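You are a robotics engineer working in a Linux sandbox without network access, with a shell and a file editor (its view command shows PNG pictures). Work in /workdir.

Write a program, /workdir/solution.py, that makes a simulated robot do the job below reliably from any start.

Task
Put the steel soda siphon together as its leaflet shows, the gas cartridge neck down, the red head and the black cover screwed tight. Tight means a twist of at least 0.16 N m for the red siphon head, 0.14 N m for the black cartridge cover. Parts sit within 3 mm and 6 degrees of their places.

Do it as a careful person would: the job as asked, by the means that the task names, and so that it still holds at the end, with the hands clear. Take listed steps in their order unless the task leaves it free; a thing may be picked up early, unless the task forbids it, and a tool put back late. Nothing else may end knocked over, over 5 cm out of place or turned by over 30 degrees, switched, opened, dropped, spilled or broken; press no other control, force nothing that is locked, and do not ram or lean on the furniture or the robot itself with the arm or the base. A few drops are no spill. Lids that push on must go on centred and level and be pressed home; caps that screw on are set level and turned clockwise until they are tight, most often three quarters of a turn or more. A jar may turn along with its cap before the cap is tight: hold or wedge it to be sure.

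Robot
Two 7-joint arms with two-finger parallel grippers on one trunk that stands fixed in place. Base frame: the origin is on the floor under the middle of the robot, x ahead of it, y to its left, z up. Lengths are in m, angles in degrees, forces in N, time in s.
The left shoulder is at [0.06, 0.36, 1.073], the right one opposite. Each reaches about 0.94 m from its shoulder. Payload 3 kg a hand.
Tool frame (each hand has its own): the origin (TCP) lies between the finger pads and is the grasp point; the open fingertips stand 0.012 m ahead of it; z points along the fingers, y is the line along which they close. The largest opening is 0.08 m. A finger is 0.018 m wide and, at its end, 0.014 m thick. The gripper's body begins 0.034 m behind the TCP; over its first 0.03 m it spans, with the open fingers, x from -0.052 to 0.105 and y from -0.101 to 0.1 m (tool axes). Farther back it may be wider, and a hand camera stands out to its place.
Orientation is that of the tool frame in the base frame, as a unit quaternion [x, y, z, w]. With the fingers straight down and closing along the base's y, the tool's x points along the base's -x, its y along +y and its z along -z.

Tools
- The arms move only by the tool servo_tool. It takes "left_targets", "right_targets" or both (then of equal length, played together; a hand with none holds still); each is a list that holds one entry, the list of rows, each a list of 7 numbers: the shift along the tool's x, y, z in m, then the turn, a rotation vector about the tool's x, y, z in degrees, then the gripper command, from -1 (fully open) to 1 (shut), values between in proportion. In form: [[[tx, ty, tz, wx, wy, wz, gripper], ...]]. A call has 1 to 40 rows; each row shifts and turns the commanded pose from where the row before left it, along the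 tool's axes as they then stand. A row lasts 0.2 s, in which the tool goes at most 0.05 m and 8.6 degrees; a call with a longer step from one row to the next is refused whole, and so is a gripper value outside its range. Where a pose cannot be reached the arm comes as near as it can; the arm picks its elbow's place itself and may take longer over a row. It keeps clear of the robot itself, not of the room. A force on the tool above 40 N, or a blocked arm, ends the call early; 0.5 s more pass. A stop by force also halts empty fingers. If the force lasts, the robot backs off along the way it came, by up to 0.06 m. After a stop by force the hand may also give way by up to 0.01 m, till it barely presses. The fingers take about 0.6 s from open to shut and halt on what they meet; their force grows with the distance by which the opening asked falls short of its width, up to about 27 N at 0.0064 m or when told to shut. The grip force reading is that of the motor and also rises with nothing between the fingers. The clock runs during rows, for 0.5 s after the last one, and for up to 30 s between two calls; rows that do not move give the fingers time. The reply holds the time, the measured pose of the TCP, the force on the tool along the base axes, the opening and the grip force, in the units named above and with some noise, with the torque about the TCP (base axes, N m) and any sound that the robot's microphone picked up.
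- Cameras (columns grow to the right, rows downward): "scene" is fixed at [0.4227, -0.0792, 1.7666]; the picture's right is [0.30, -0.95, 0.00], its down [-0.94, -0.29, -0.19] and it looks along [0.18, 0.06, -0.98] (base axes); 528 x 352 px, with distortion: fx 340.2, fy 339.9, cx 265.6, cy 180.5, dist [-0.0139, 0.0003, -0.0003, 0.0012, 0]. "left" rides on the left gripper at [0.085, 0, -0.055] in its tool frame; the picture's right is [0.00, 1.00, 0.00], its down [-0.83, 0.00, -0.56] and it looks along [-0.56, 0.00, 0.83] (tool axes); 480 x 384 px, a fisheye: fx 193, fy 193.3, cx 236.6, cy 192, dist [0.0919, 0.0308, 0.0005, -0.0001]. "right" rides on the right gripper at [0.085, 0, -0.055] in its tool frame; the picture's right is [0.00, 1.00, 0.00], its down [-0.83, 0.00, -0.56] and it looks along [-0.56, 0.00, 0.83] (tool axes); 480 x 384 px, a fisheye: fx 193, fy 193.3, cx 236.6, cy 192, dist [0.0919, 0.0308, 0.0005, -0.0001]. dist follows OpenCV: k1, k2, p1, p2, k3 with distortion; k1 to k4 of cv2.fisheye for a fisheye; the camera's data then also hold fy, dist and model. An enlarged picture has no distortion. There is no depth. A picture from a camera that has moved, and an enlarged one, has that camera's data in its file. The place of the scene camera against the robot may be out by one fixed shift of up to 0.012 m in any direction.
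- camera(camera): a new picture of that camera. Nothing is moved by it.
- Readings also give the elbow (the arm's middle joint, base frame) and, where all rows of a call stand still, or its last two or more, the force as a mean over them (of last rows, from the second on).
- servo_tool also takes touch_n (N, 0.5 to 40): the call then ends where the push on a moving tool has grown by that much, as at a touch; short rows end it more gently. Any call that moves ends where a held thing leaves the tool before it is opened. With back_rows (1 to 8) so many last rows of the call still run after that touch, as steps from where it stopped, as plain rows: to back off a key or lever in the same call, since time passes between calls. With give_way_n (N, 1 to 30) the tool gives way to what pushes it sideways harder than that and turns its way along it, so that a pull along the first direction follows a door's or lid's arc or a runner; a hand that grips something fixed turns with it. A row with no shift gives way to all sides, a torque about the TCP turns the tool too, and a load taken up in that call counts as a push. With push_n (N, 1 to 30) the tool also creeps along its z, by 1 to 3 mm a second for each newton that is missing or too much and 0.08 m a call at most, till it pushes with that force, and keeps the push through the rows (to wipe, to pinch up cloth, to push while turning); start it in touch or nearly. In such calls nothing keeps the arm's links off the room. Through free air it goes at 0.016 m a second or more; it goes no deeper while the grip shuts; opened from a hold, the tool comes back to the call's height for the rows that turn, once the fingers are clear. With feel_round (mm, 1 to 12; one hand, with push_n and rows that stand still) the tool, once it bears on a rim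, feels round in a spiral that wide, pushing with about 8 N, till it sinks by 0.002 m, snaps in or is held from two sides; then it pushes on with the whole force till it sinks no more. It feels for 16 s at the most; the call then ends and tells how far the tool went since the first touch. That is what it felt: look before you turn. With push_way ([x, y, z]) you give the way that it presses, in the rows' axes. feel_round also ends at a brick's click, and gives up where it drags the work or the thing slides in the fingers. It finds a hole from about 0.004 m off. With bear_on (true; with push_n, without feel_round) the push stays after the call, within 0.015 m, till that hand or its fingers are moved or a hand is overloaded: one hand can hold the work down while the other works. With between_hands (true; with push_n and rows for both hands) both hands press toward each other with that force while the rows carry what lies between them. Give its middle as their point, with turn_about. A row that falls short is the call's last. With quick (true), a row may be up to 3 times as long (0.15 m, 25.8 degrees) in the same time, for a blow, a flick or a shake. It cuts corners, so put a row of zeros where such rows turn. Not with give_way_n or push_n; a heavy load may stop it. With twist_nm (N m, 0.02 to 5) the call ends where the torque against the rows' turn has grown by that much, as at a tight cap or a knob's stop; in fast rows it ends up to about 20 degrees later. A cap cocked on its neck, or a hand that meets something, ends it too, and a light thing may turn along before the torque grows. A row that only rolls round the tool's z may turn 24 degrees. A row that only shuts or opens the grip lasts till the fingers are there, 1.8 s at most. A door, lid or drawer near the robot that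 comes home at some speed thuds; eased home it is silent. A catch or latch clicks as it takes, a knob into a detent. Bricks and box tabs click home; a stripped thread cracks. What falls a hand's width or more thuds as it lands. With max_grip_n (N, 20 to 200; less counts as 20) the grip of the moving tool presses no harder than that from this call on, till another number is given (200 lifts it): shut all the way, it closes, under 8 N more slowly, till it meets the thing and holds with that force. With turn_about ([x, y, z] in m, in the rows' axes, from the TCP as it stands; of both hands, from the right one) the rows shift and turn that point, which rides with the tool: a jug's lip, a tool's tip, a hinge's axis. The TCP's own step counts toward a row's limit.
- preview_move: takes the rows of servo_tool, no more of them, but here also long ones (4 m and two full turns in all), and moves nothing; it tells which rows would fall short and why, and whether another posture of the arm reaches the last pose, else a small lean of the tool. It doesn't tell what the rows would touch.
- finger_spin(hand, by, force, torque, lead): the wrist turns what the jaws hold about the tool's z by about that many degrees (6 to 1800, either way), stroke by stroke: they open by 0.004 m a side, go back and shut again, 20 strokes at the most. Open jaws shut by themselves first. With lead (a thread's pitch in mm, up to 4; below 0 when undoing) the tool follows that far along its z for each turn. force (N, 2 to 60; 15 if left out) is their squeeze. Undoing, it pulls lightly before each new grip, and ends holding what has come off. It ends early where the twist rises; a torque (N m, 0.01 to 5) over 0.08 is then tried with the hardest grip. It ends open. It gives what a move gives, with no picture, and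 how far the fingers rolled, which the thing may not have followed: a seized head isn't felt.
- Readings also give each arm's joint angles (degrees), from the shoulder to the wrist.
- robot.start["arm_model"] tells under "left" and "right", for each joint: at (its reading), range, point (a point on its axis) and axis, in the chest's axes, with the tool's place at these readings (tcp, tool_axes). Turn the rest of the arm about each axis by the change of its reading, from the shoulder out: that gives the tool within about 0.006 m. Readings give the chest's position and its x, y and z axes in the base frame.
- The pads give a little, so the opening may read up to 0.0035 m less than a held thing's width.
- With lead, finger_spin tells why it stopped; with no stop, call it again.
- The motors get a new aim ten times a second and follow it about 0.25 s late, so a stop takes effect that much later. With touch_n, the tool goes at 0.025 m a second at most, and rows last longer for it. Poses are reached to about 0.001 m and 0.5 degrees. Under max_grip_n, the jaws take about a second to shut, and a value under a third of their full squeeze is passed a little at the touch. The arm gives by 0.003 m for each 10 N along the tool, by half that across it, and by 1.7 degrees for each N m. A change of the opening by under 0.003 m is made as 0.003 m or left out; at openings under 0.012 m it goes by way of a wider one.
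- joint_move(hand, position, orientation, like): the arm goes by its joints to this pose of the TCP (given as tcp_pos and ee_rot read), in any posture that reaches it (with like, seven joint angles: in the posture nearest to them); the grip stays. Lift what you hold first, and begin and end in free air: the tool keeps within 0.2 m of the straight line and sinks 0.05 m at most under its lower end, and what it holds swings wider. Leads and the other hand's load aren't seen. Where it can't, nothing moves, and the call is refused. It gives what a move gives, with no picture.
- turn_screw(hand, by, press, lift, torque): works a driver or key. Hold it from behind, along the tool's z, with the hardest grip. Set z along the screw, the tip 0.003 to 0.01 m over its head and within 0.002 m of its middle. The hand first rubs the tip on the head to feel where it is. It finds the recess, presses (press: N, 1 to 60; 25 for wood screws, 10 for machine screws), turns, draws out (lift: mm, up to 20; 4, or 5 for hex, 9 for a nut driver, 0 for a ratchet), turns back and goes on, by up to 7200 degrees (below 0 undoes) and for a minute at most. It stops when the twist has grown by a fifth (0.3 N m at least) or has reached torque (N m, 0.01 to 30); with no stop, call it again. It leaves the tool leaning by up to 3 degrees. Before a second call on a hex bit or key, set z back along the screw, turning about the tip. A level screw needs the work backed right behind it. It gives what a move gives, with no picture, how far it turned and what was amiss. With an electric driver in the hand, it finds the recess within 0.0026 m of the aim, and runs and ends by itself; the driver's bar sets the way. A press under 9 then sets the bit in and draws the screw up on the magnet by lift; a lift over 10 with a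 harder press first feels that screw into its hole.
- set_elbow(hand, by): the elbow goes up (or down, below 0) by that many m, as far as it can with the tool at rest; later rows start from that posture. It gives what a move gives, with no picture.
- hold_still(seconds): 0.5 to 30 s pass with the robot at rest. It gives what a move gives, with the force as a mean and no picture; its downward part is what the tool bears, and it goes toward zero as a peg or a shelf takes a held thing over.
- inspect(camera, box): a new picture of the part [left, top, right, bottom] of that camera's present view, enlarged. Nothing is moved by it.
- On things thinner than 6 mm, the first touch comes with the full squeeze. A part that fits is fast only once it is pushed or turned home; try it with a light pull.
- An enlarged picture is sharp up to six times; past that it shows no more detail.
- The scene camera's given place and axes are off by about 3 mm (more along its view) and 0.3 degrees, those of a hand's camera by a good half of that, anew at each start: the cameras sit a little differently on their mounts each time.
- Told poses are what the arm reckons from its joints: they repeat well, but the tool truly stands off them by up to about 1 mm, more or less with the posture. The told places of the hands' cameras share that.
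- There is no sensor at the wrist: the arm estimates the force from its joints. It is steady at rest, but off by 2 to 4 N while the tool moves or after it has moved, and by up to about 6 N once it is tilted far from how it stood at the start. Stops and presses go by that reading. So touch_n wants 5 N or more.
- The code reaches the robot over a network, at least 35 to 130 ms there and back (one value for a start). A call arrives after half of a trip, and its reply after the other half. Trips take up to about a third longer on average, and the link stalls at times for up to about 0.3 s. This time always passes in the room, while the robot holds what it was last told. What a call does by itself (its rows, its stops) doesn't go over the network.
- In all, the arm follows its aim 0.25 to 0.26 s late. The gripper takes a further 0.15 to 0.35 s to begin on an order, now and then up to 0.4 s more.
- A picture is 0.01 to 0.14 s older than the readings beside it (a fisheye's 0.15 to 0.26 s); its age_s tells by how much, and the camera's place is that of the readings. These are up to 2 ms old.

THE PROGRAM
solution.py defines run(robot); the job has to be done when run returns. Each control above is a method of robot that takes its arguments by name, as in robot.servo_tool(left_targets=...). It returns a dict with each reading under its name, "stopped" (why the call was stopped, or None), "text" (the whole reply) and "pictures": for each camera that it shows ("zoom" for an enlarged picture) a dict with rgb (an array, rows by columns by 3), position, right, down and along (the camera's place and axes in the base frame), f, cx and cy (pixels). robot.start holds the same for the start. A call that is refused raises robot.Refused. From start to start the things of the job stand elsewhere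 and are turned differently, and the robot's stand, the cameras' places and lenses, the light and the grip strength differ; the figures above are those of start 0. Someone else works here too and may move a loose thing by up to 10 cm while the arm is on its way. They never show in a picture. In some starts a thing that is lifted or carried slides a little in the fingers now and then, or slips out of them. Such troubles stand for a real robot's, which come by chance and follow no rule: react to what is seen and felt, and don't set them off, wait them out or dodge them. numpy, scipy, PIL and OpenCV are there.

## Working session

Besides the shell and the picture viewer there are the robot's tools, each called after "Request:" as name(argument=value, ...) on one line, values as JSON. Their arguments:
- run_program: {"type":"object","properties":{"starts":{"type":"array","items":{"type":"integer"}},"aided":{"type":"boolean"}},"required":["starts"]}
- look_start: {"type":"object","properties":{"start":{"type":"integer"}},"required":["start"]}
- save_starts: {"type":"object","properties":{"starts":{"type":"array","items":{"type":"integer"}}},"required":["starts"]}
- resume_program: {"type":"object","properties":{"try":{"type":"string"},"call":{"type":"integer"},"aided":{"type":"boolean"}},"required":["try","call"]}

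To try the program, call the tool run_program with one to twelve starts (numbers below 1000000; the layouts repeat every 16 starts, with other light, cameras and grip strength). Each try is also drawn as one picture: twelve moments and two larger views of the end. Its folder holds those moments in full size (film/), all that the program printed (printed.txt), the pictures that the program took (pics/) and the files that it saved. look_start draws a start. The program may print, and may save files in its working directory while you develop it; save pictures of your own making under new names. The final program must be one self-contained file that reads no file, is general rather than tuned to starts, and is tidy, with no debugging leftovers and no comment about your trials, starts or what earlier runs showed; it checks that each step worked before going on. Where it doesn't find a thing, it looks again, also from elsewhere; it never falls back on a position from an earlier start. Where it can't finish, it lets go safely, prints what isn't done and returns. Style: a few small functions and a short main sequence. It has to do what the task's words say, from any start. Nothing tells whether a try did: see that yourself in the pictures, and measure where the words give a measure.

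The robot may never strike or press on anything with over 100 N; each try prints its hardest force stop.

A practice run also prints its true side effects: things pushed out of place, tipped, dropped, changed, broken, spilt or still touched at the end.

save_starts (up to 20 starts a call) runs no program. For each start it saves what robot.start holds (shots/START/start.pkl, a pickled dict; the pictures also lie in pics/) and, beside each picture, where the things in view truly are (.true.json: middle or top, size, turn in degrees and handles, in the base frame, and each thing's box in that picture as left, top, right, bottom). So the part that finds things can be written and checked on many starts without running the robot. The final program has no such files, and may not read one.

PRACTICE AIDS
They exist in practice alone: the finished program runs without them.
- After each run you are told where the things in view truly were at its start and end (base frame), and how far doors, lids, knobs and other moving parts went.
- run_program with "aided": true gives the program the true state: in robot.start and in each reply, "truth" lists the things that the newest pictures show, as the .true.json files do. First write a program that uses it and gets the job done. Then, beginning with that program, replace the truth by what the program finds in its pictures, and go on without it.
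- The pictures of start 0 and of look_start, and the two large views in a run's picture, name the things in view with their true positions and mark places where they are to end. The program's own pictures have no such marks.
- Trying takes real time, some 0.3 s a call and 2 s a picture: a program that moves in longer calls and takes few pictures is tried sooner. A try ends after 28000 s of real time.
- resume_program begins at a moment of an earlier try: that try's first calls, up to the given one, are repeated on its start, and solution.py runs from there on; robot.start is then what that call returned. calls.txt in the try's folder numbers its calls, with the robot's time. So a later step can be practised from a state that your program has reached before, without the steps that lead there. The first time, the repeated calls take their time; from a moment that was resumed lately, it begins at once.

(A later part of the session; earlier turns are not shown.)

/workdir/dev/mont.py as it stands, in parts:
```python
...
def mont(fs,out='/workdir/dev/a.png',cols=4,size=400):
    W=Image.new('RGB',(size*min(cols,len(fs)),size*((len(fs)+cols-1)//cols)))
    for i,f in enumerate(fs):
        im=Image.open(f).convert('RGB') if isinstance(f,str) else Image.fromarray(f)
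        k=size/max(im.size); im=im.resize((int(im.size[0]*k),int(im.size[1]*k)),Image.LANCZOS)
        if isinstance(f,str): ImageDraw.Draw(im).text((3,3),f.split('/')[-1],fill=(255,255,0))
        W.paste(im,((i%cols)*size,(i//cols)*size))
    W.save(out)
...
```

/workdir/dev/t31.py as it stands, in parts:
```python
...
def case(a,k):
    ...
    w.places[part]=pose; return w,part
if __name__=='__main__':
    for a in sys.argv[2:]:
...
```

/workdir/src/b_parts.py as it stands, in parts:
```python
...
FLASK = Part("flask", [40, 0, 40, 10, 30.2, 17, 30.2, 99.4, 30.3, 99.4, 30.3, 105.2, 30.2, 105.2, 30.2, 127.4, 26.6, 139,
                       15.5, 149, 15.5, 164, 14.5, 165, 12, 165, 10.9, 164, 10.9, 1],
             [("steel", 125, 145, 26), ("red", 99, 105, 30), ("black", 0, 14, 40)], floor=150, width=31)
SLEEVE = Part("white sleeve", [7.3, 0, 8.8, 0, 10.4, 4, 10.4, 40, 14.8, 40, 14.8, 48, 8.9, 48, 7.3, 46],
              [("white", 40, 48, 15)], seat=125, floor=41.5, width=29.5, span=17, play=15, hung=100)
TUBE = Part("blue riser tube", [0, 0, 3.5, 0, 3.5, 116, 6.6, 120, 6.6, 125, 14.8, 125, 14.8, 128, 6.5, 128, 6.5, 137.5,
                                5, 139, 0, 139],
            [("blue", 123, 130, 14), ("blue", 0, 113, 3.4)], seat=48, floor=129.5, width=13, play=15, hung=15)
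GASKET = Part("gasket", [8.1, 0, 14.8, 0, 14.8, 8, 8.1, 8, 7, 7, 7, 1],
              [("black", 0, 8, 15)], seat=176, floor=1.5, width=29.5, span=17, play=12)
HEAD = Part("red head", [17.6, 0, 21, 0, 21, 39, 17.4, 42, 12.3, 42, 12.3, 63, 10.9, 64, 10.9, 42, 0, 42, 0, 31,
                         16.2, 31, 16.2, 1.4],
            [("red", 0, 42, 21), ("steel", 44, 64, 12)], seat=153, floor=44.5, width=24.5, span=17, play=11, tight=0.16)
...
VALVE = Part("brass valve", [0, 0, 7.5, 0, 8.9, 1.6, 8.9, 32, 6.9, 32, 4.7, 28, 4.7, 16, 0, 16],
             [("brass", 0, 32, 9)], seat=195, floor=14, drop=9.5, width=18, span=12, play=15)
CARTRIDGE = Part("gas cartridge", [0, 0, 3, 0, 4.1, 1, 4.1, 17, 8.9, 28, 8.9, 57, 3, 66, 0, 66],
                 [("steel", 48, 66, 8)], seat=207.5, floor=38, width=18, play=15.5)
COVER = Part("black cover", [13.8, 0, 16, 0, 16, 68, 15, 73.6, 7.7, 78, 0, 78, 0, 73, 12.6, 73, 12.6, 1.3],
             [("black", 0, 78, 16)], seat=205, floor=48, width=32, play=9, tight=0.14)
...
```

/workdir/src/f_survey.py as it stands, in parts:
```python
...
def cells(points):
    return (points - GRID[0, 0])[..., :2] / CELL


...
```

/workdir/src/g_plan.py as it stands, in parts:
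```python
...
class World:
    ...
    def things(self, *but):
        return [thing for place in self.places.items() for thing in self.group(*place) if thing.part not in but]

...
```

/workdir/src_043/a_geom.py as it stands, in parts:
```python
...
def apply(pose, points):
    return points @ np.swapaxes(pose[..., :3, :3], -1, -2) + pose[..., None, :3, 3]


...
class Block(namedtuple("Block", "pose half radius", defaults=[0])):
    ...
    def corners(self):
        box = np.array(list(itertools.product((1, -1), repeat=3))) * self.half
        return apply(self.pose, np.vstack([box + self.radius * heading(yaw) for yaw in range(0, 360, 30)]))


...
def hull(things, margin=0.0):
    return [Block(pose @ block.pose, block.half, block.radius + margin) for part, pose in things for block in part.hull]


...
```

```bash
cd /workdir/dev; cat > t32.py <<'P'
from t31 import *
def plan(w,part,tag):
    c=w.clutter; im=np.dstack([c.table*90+40,c.table*70+40+np.clip(c.heights*2500,0,110),c.table*40+40]).astype(np.uint8); im=cv2.resize(im,None,fx=2,fy=2,interpolation=0)
    col={FLASK:(190,190,190),SLEEVE:(255,255,255),TUBE:(0,0,255),GASKET:(0,0,0),HEAD:(255,0,0),VALVE:(255,220,0),CARTRIDGE:(0,230,230),COVER:(0,90,0)}
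    for t in w.things():
        for b in hull([t])[:-1 if t.part is HEAD else None]: cv2.fillConvexPoly(im,cv2.convexHull(np.int32(2*cells(b.corners())[:,::-1])),col.get(t.part,(220,150,60)))
    p=w.places[part]; u=np.int32(2*cells(apply(p,np.array([[0,0,part.length]])))[0,::-1]); cv2.circle(im,tuple(map(int,u)),4,(255,0,255),-1)
    im=np.ascontiguousarray(im[::-1,::-1][50:440,40:580]); cv2.putText(im,tag,(5,25),0,0.8,(255,255,255),2); return im
if __name__=='__main__':
    ims=[]
    for l in open('/tmp/p1.txt').readlines()+open('/tmp/p2.txt').readlines():
        if 'FAIL' in l: a,k=l.split()[:2]; w,part=case(a,int(k)); ims.append(plan(w,part,f'{a} {k} {part.name}'))
    mont(ims[:16],cols=4,size=400)
P
python3 t32.py
```

```text
(no output)
```

View /workdir/dev/a.png

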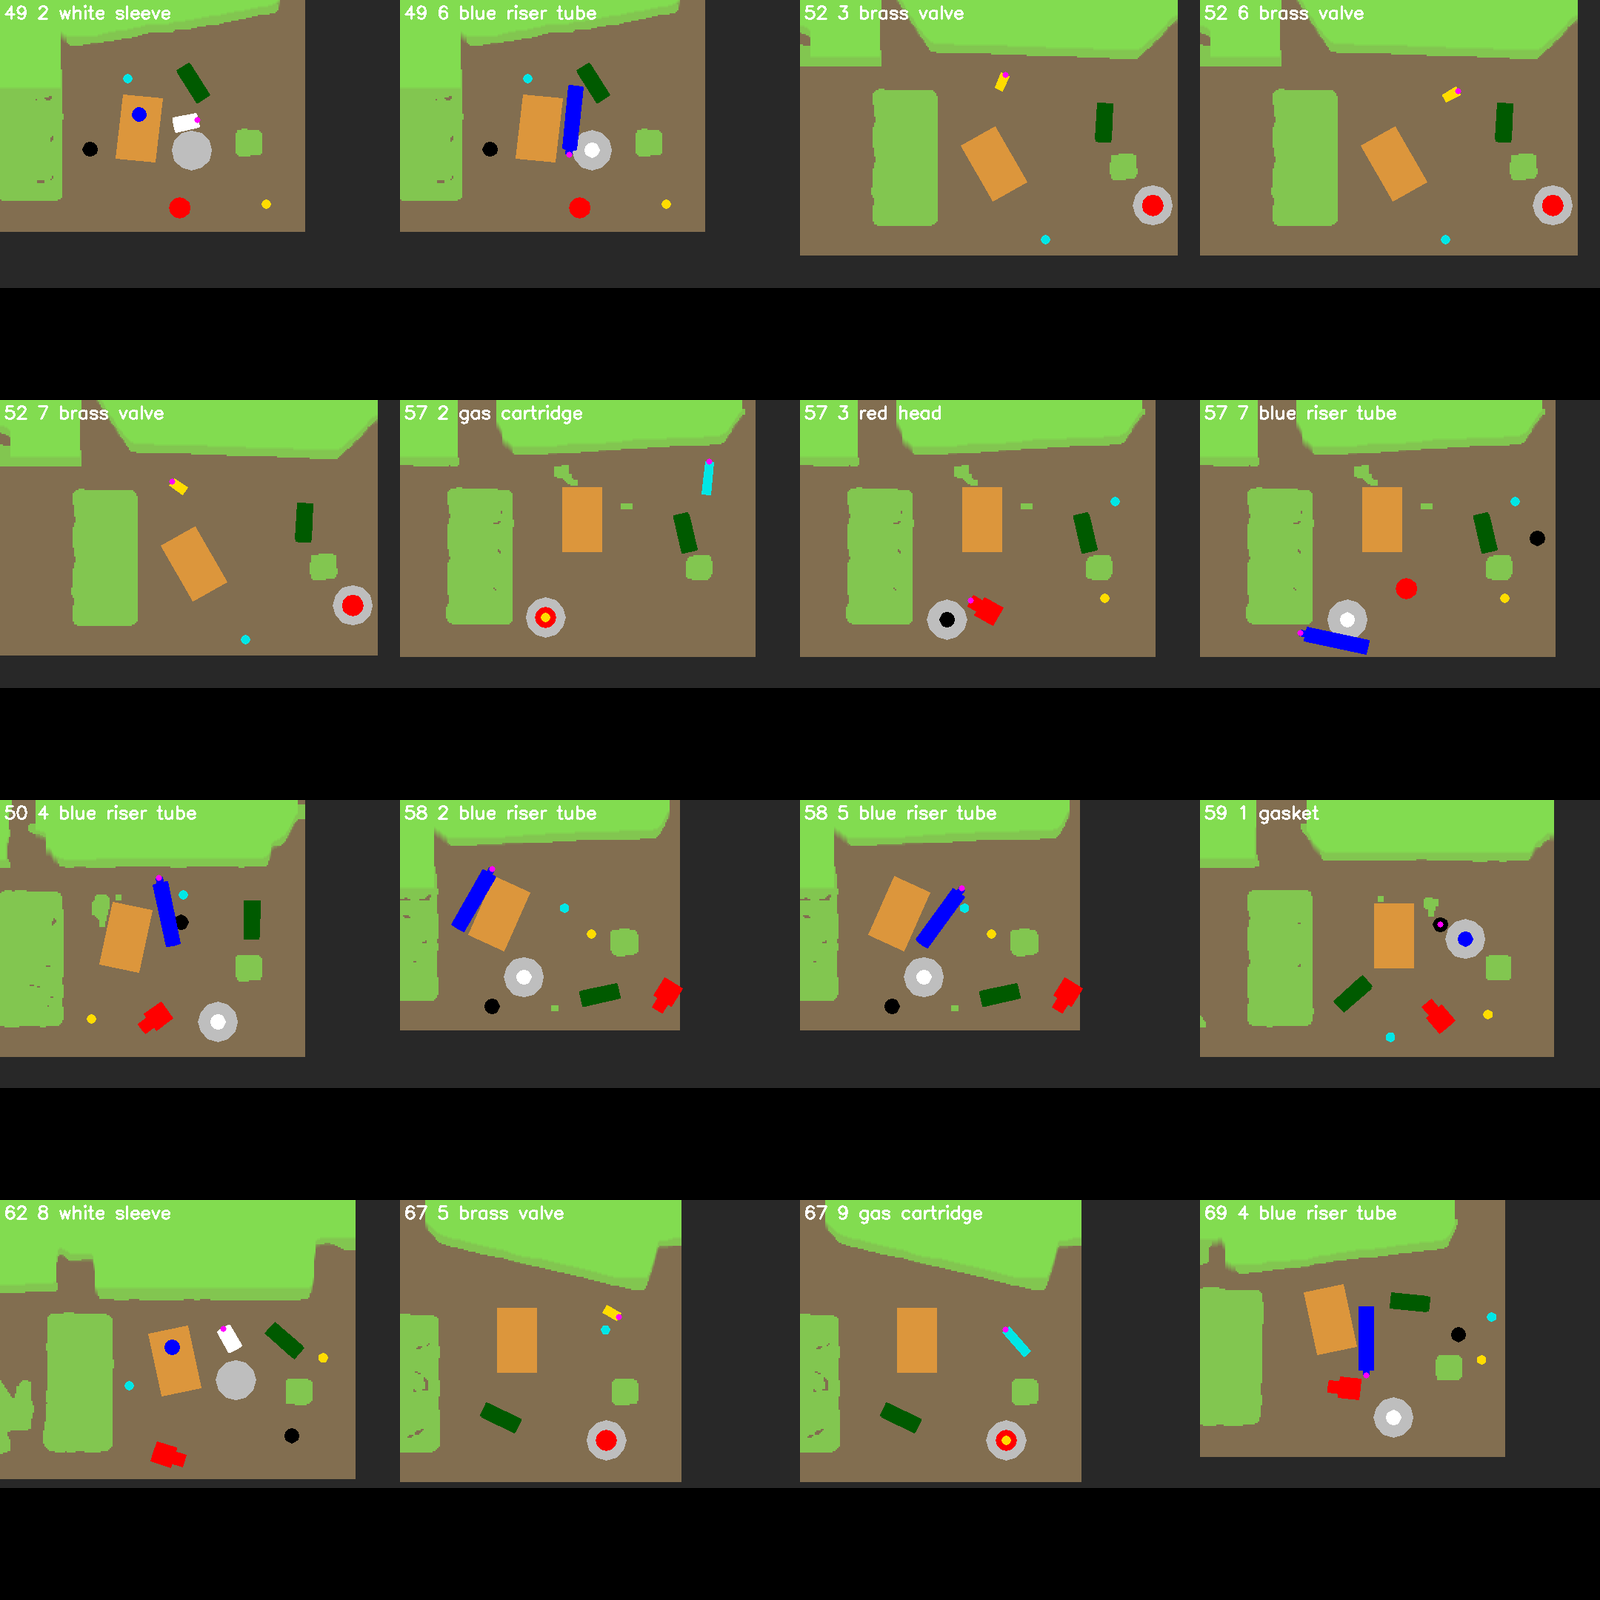

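```bash
cd /workdir; wc -l src/*.py dev/*.py | tail -70; cat src/a_geom.py src/b_parts.py
```

```text
   120 src/f_survey.py
   247 src/g_plan.py
   426 src/h_job.py
    72 dev/aided.py
    55 dev/base0.py
    15 dev/common.py
     2 dev/ed.py
    40 dev/exp1.py
    28 dev/exp2.py
    29 dev/exp3.py
    17 dev/exp4.py
     9 dev/fake.py
    10 dev/m1.py
    23 dev/m2.py
    18 dev/m3.py
     7 dev/m4.py
    11 dev/m5.py
    25 dev/m6.py
     9 dev/m7.py
    12 dev/mont.py
    24 dev/r1.py
    44 dev/r10.py
     9 dev/r11.py
    13 dev/r12.py
     7 dev/r2.py
    27 dev/r3.py
    20 dev/r4.py
    26 dev/r5.py
    15 dev/r6.py
    18 dev/r7.py
    11 dev/r8.py
    19 dev/r9.py
    41 dev/refine.py
     5 dev/showfits.py
     8 dev/showg.py
    13 dev/t1.py
    11 dev/t10.py
    10 dev/t11.py
    10 dev/t12.py
    12 dev/t13.py
    16 dev/t14.py
     4 dev/t15.py
    20 dev/t16.py
     7 dev/t17.py
    31 dev/t18.py
    15 dev/t19.py
    38 dev/t2.py
    44 dev/t20.py
    19 dev/t21.py
     6 dev/t22.py
    18 dev/t23.py
    18 dev/t24.py
    13 dev/t25.py
    11 dev/t26.py
     9 dev/t27.py
    10 dev/t28.py
    10 dev/t29.py
     9 dev/t3.py
     8 dev/t30.py
    45 dev/t31.py
    13 dev/t32.py
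    14 dev/t4.py
    14 dev/t5.py
     6 dev/t6.py
    21 dev/t7.py
    16 dev/t8.py
     6 dev/t9.py
    26 dev/tools.py
    20 dev/vis.py
  2597 total
"""Puts the steel soda siphon together in the order of its leaflet."""
import functools
import itertools
from collections import namedtuple

import cv2
import numpy as np
from scipy import ndimage
from scipy.spatial.transform import Rotation

X, Y, UP = np.eye(3)
TABLE = 0.74


class Trouble(Exception):
    """A step that did not work."""


# ---------------------------------------------------------------- geometry

def unit(v):
    return v / np.maximum(np.linalg.norm(v, axis=-1, keepdims=True), 1e-12)


def heading(degrees):
    return turn(UP, degrees)[:3, 0]


def angle(a, b):
    return np.degrees(np.arccos(np.clip(unit(a) @ unit(b), -1, 1)))


def length(line):
    return np.linalg.norm(np.diff(line, axis=0), axis=1).sum()


def shift(*xyz):
    pose = np.eye(4)
    pose[:3, 3] = np.ravel(xyz)
    return pose


def turn(axis, degrees):
    pose = np.eye(4)
    pose[:3, :3] = Rotation.from_rotvec(degrees * np.asarray(axis), degrees=True).as_matrix()
    return pose


def spins(step):
    return np.array([turn(UP, degrees) for degrees in range(0, 360, step)])


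def frame(origin, z, x=(0.8, 0.5, 0.3)):
    """The pose at origin with this z axis and its x axis as near to x as can be."""
    pose = shift(origin)
    y = unit(np.cross(z, x))
    pose[:3, :3] = np.column_stack([np.cross(y, unit(z)), y, unit(z)])
    return pose


def apply(pose, points):
    return points @ np.swapaxes(pose[..., :3, :3], -1, -2) + pose[..., None, :3, 3]


inverse = np.linalg.inv
Thing = namedtuple("Thing", "part pose")


class Block(namedtuple("Block", "pose half radius", defaults=[0])):
    """A box, widened by radius round its z axis."""

    def distance(self, points):
        local = np.abs((points - self.pose[:3, 3]) @ self.pose[:3, :3]) - self.half
        side = np.hypot(np.maximum(local[..., 0], 0), np.maximum(local[..., 1], 0)) - self.radius
        return np.hypot(np.maximum(side, 0), np.maximum(local[..., 2], 0))

    def corners(self):
        box = np.array(list(itertools.product((1, -1), repeat=3))) * self.half
        return apply(self.pose, np.vstack([box + self.radius * heading(yaw) for yaw in range(0, 360, 30)]))


def rod(low, high, radius):
    return Block(shift(0, 0, (low + high) / 2), (0, 0, (high - low) / 2), radius)


def hull(things, margin=0.0):
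    return [Block(pose @ block.pose, block.half, block.radius + margin) for part, pose in things for block in part.hull]


def outline(things):
    return np.vstack([block.corners() for block in hull(things)])


def lying(pose):
    return bool(abs(pose[2, 2]) < 0.7)


def middle(thing):
    return apply(thing.pose, np.array([[0, 0, thing.part.length / 2]]))[0]


# ---------------------------------------------------------------- the parts

class Part:
    """A round part. Its frame has the origin in the middle of its lower end, z up its axis."""

    def __init__(self, name, profile, marks, seat=0, floor=0, width=0, span=0, play=0, hung=0, drop=0, tight=0.0):
        self.name = name
        self.marks = [(colour, rod(*np.array(sizes) / 1000)) for colour, *sizes in marks]   # its coloured stretches
        self.hung = hung / 1000      # height of its lower end over the table, in the tube holder
        self.seat = seat / 1000      # height of its place over the flask's foot
        self.floor = floor / 1000    # the fingers stay above this height on the part
        self.drop = drop / 1000      # held so, it has to be let go this far over its place
        self.width = width / 1000    # what the jaws then hold
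        self.span = span / 1000      # the opening with which the fingertips press on its top
        self.play = play / 1000      # how far over its place it may rest before it is pressed or screwed home
        self.tight = tight           # the twist that it is screwed on with
        self.profile = np.reshape(profile, (-1, 2)) / 1000   # (radius, height), anticlockwise round the section
        self.radius, self.length = self.profile.max(0)
        walls = [(max(r0, r1), z1) for (r0, z0), (r1, z1) in zip(self.profile, self.profile[1:]) if z1 > z0]
        self.hull = [rod(0, z, r) for r, z in walls if not any(wide >= r and high > z for wide, high in walls)]
        section = cv2.fillPoly(np.zeros((1700, 420), np.uint8), [np.int32(self.profile * 1e4).round() + 5], 1)
        section[:, :7] = section[:, 7:8]
        self.section = cv2.erode(section, np.ones((5, 5), np.uint8)) > 0

    def contains(self, points):
        column = np.clip(np.hypot(points[..., 0], points[..., 1]) * 1e4 + 5.5, 0, 419).astype(int)
        return self.section[np.clip(points[..., 2] * 1e4 + 5.5, 0, 1699).astype(int), column]

    def spheres(self):
        return np.array([[0, 0, z, rod.radius] for rod in self.hull for z in np.linspace(
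            0.3 * rod.radius, 2 * rod.half[2] - 0.3 * rod.radius, int(2 * rod.half[2] / rod.radius) + 1)])

    def stances(self):
        """The poses in which it may rest with its middle over a point of the table."""
        r, z = (self.profile - [0, self.length / 2]).T
        height, tilt = min(((r * heading(t)[0] + z * heading(t)[1]).max(), t) for t in range(-10, 11))
        fallen = shift(0, 0, height) @ turn(Y, 90 + tilt) @ shift(0, 0, -self.length / 2)
        return ([shift(0, 0, z) for z in {0, self.hung}] + [shift(0, 0, self.length) @ turn(Y, 180)] * (self is SLEEVE)
                + [spin @ fallen for spin in spins(6) if self not in (FLASK, GASKET)])

    def edges(self, eye, spacing):
        """Points on the rims and outlines that face the eye, and the way each edge runs."""
        runs = np.roll(self.profile, -1, 0) - self.profile
        normals = unit(runs[:, ::-1] * [1, -1])
        far, bearing = np.hypot(*eye[:2]), np.arctan2(eye[1], eye[0])
        found = []
        for (r, z), (dr, dz), normal, before in zip(self.profile, runs, normals, np.roll(normals, 1, 0)):
            a = np.linspace(0, 2 * np.pi, max(int(2 * np.pi * r / spacing), 32 * (r > 0)), endpoint=False)
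            front = np.stack([far * np.cos(a - bearing) - r, 0 * a + eye[2] - z], 1) @ np.stack([normal, before], 1) > 0
            a = a[front.any(1) if normal @ before < 0.8 else front[:, 0] != front[:, 1]]
            found.append(np.stack([r * np.cos(a), r * np.sin(a), z + 0 * a, -np.sin(a), np.cos(a), 0 * a], 1))
            if dz > 0 and abs(graze := (r - normal[1] * (eye[2] - z) / normal[0]) / far) < 1:
                for a in bearing + np.arccos(graze) * np.array([-1, 1]):
                    start, run = np.array([[r], [dr]]) * [np.cos(a), np.sin(a), 0] + np.outer([z, dz], UP)
                    shares = np.linspace(0, 1, 2 * min(round(np.hypot(dr, dz) / spacing), 24) + 1)[1::2]
                    found.append(np.array([[*start + s * run, *unit(run)] for s in shares]).reshape(-1, 6))
        return np.hsplit(np.vstack(found), 2)


FLASK = Part("flask", [40, 0, 40, 10, 30.2, 17, 30.2, 99.4, 30.3, 99.4, 30.3, 105.2, 30.2, 105.2, 30.2, 127.4, 26.6, 139,
                       15.5, 149, 15.5, 164, 14.5, 165, 12, 165, 10.9, 164, 10.9, 1],
             [("steel", 125, 145, 26), ("red", 99, 105, 30), ("black", 0, 14, 40)], floor=150, width=31)
SLEEVE = Part("white sleeve", [7.3, 0, 8.8, 0, 10.4, 4, 10.4, 40, 14.8, 40, 14.8, 48, 8.9, 48, 7.3, 46],
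              [("white", 40, 48, 15)], seat=125, floor=41.5, width=29.5, span=17, play=15, hung=100)
TUBE = Part("blue riser tube", [0, 0, 3.5, 0, 3.5, 116, 6.6, 120, 6.6, 125, 14.8, 125, 14.8, 128, 6.5, 128, 6.5, 137.5,
                                5, 139, 0, 139],
            [("blue", 123, 130, 14), ("blue", 0, 113, 3.4)], seat=48, floor=129.5, width=13, play=15, hung=15)
GASKET = Part("gasket", [8.1, 0, 14.8, 0, 14.8, 8, 8.1, 8, 7, 7, 7, 1],
              [("black", 0, 8, 15)], seat=176, floor=1.5, width=29.5, span=17, play=12)
HEAD = Part("red head", [17.6, 0, 21, 0, 21, 39, 17.4, 42, 12.3, 42, 12.3, 63, 10.9, 64, 10.9, 42, 0, 42, 0, 31,
                         16.2, 31, 16.2, 1.4],
            [("red", 0, 42, 21), ("steel", 44, 64, 12)], seat=153, floor=44.5, width=24.5, span=17, play=11, tight=0.16)
HEAD.hull.append(rod(0, 0.039, 0.05))   # the spout and the lever
VALVE = Part("brass valve", [0, 0, 7.5, 0, 8.9, 1.6, 8.9, 32, 6.9, 32, 4.7, 28, 4.7, 16, 0, 16],
             [("brass", 0, 32, 9)], seat=195, floor=14, drop=9.5, width=18, span=12, play=15)
CARTRIDGE = Part("gas cartridge", [0, 0, 3, 0, 4.1, 1, 4.1, 17, 8.9, 28, 8.9, 57, 3, 66, 0, 66],
                 [("steel", 48, 66, 8)], seat=207.5, floor=38, width=18, play=15.5)
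COVER = Part("black cover", [13.8, 0, 16, 0, 16, 68, 15, 73.6, 7.7, 78, 0, 78, 0, 73, 12.6, 73, 12.6, 1.3],
             [("black", 0, 78, 16)], seat=205, floor=48, width=32, play=9, tight=0.14)
CAPPED = [("red", rod(0.153, 0.195, 0.021)), FLASK.marks[-1]]   # the flask's colours once the head is on
ORDER = [SLEEVE, TUBE, GASKET, HEAD, VALVE, CARTRIDGE, COVER]


class Holder:
    """The wooden stand in which the sleeve and the tube hang."""
    name, length, floor, width = "tube holder", 0.14, 0.126, 0.044
    hull = [Block(shift(0, 0, 0.006), (0.065, 0.04, 0.006)), Block(shift(0, 0, 0.07), (0.056, 0.022, 0.07))]
    marks = [("orange", hull[0]), ("orange", Block(shift(0, 0, 0.138), (0.055, 0.022, 0.002)))]

    def contains(self, points):
        return np.any([block.distance(points) == 0 for block in self.hull], 0)

    def spheres(self):
        return np.array([[x, 0, 0.04, 0.046] for x in (-0.03, 0, 0.03)])

    def stances(self):
        return spins(3)[:60]


HOLDER = Holder()


class Fingers:
    """The sharp edges of the wide open fingers, in the tool's frame."""
    length = 0.02
    LINES = np.array([[9, 49.1, -4.5, 9, 49.1, 7.5], [9, 54.2, -4.5, 9, 54.2, 7.5], [9, 41.5, 9.5, 9, 48, 9.5],
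                      [9, 41, -5.4, 9, 47, -5.4], [-9, 41, -5.4, -9, 47, -5.4]]) / 1000

    def contains(self, points):
        return np.zeros(points.shape[:-1], bool)

    def edges(self, eye, spacing):
        starts, ends = np.hsplit(np.vstack([self.LINES, self.LINES * [1, -1, 1, 1, -1, 1]]), 2)
        return np.linspace(starts, ends, 12).reshape(-1, 3), np.tile(unit(ends - starts), (12, 1))
```

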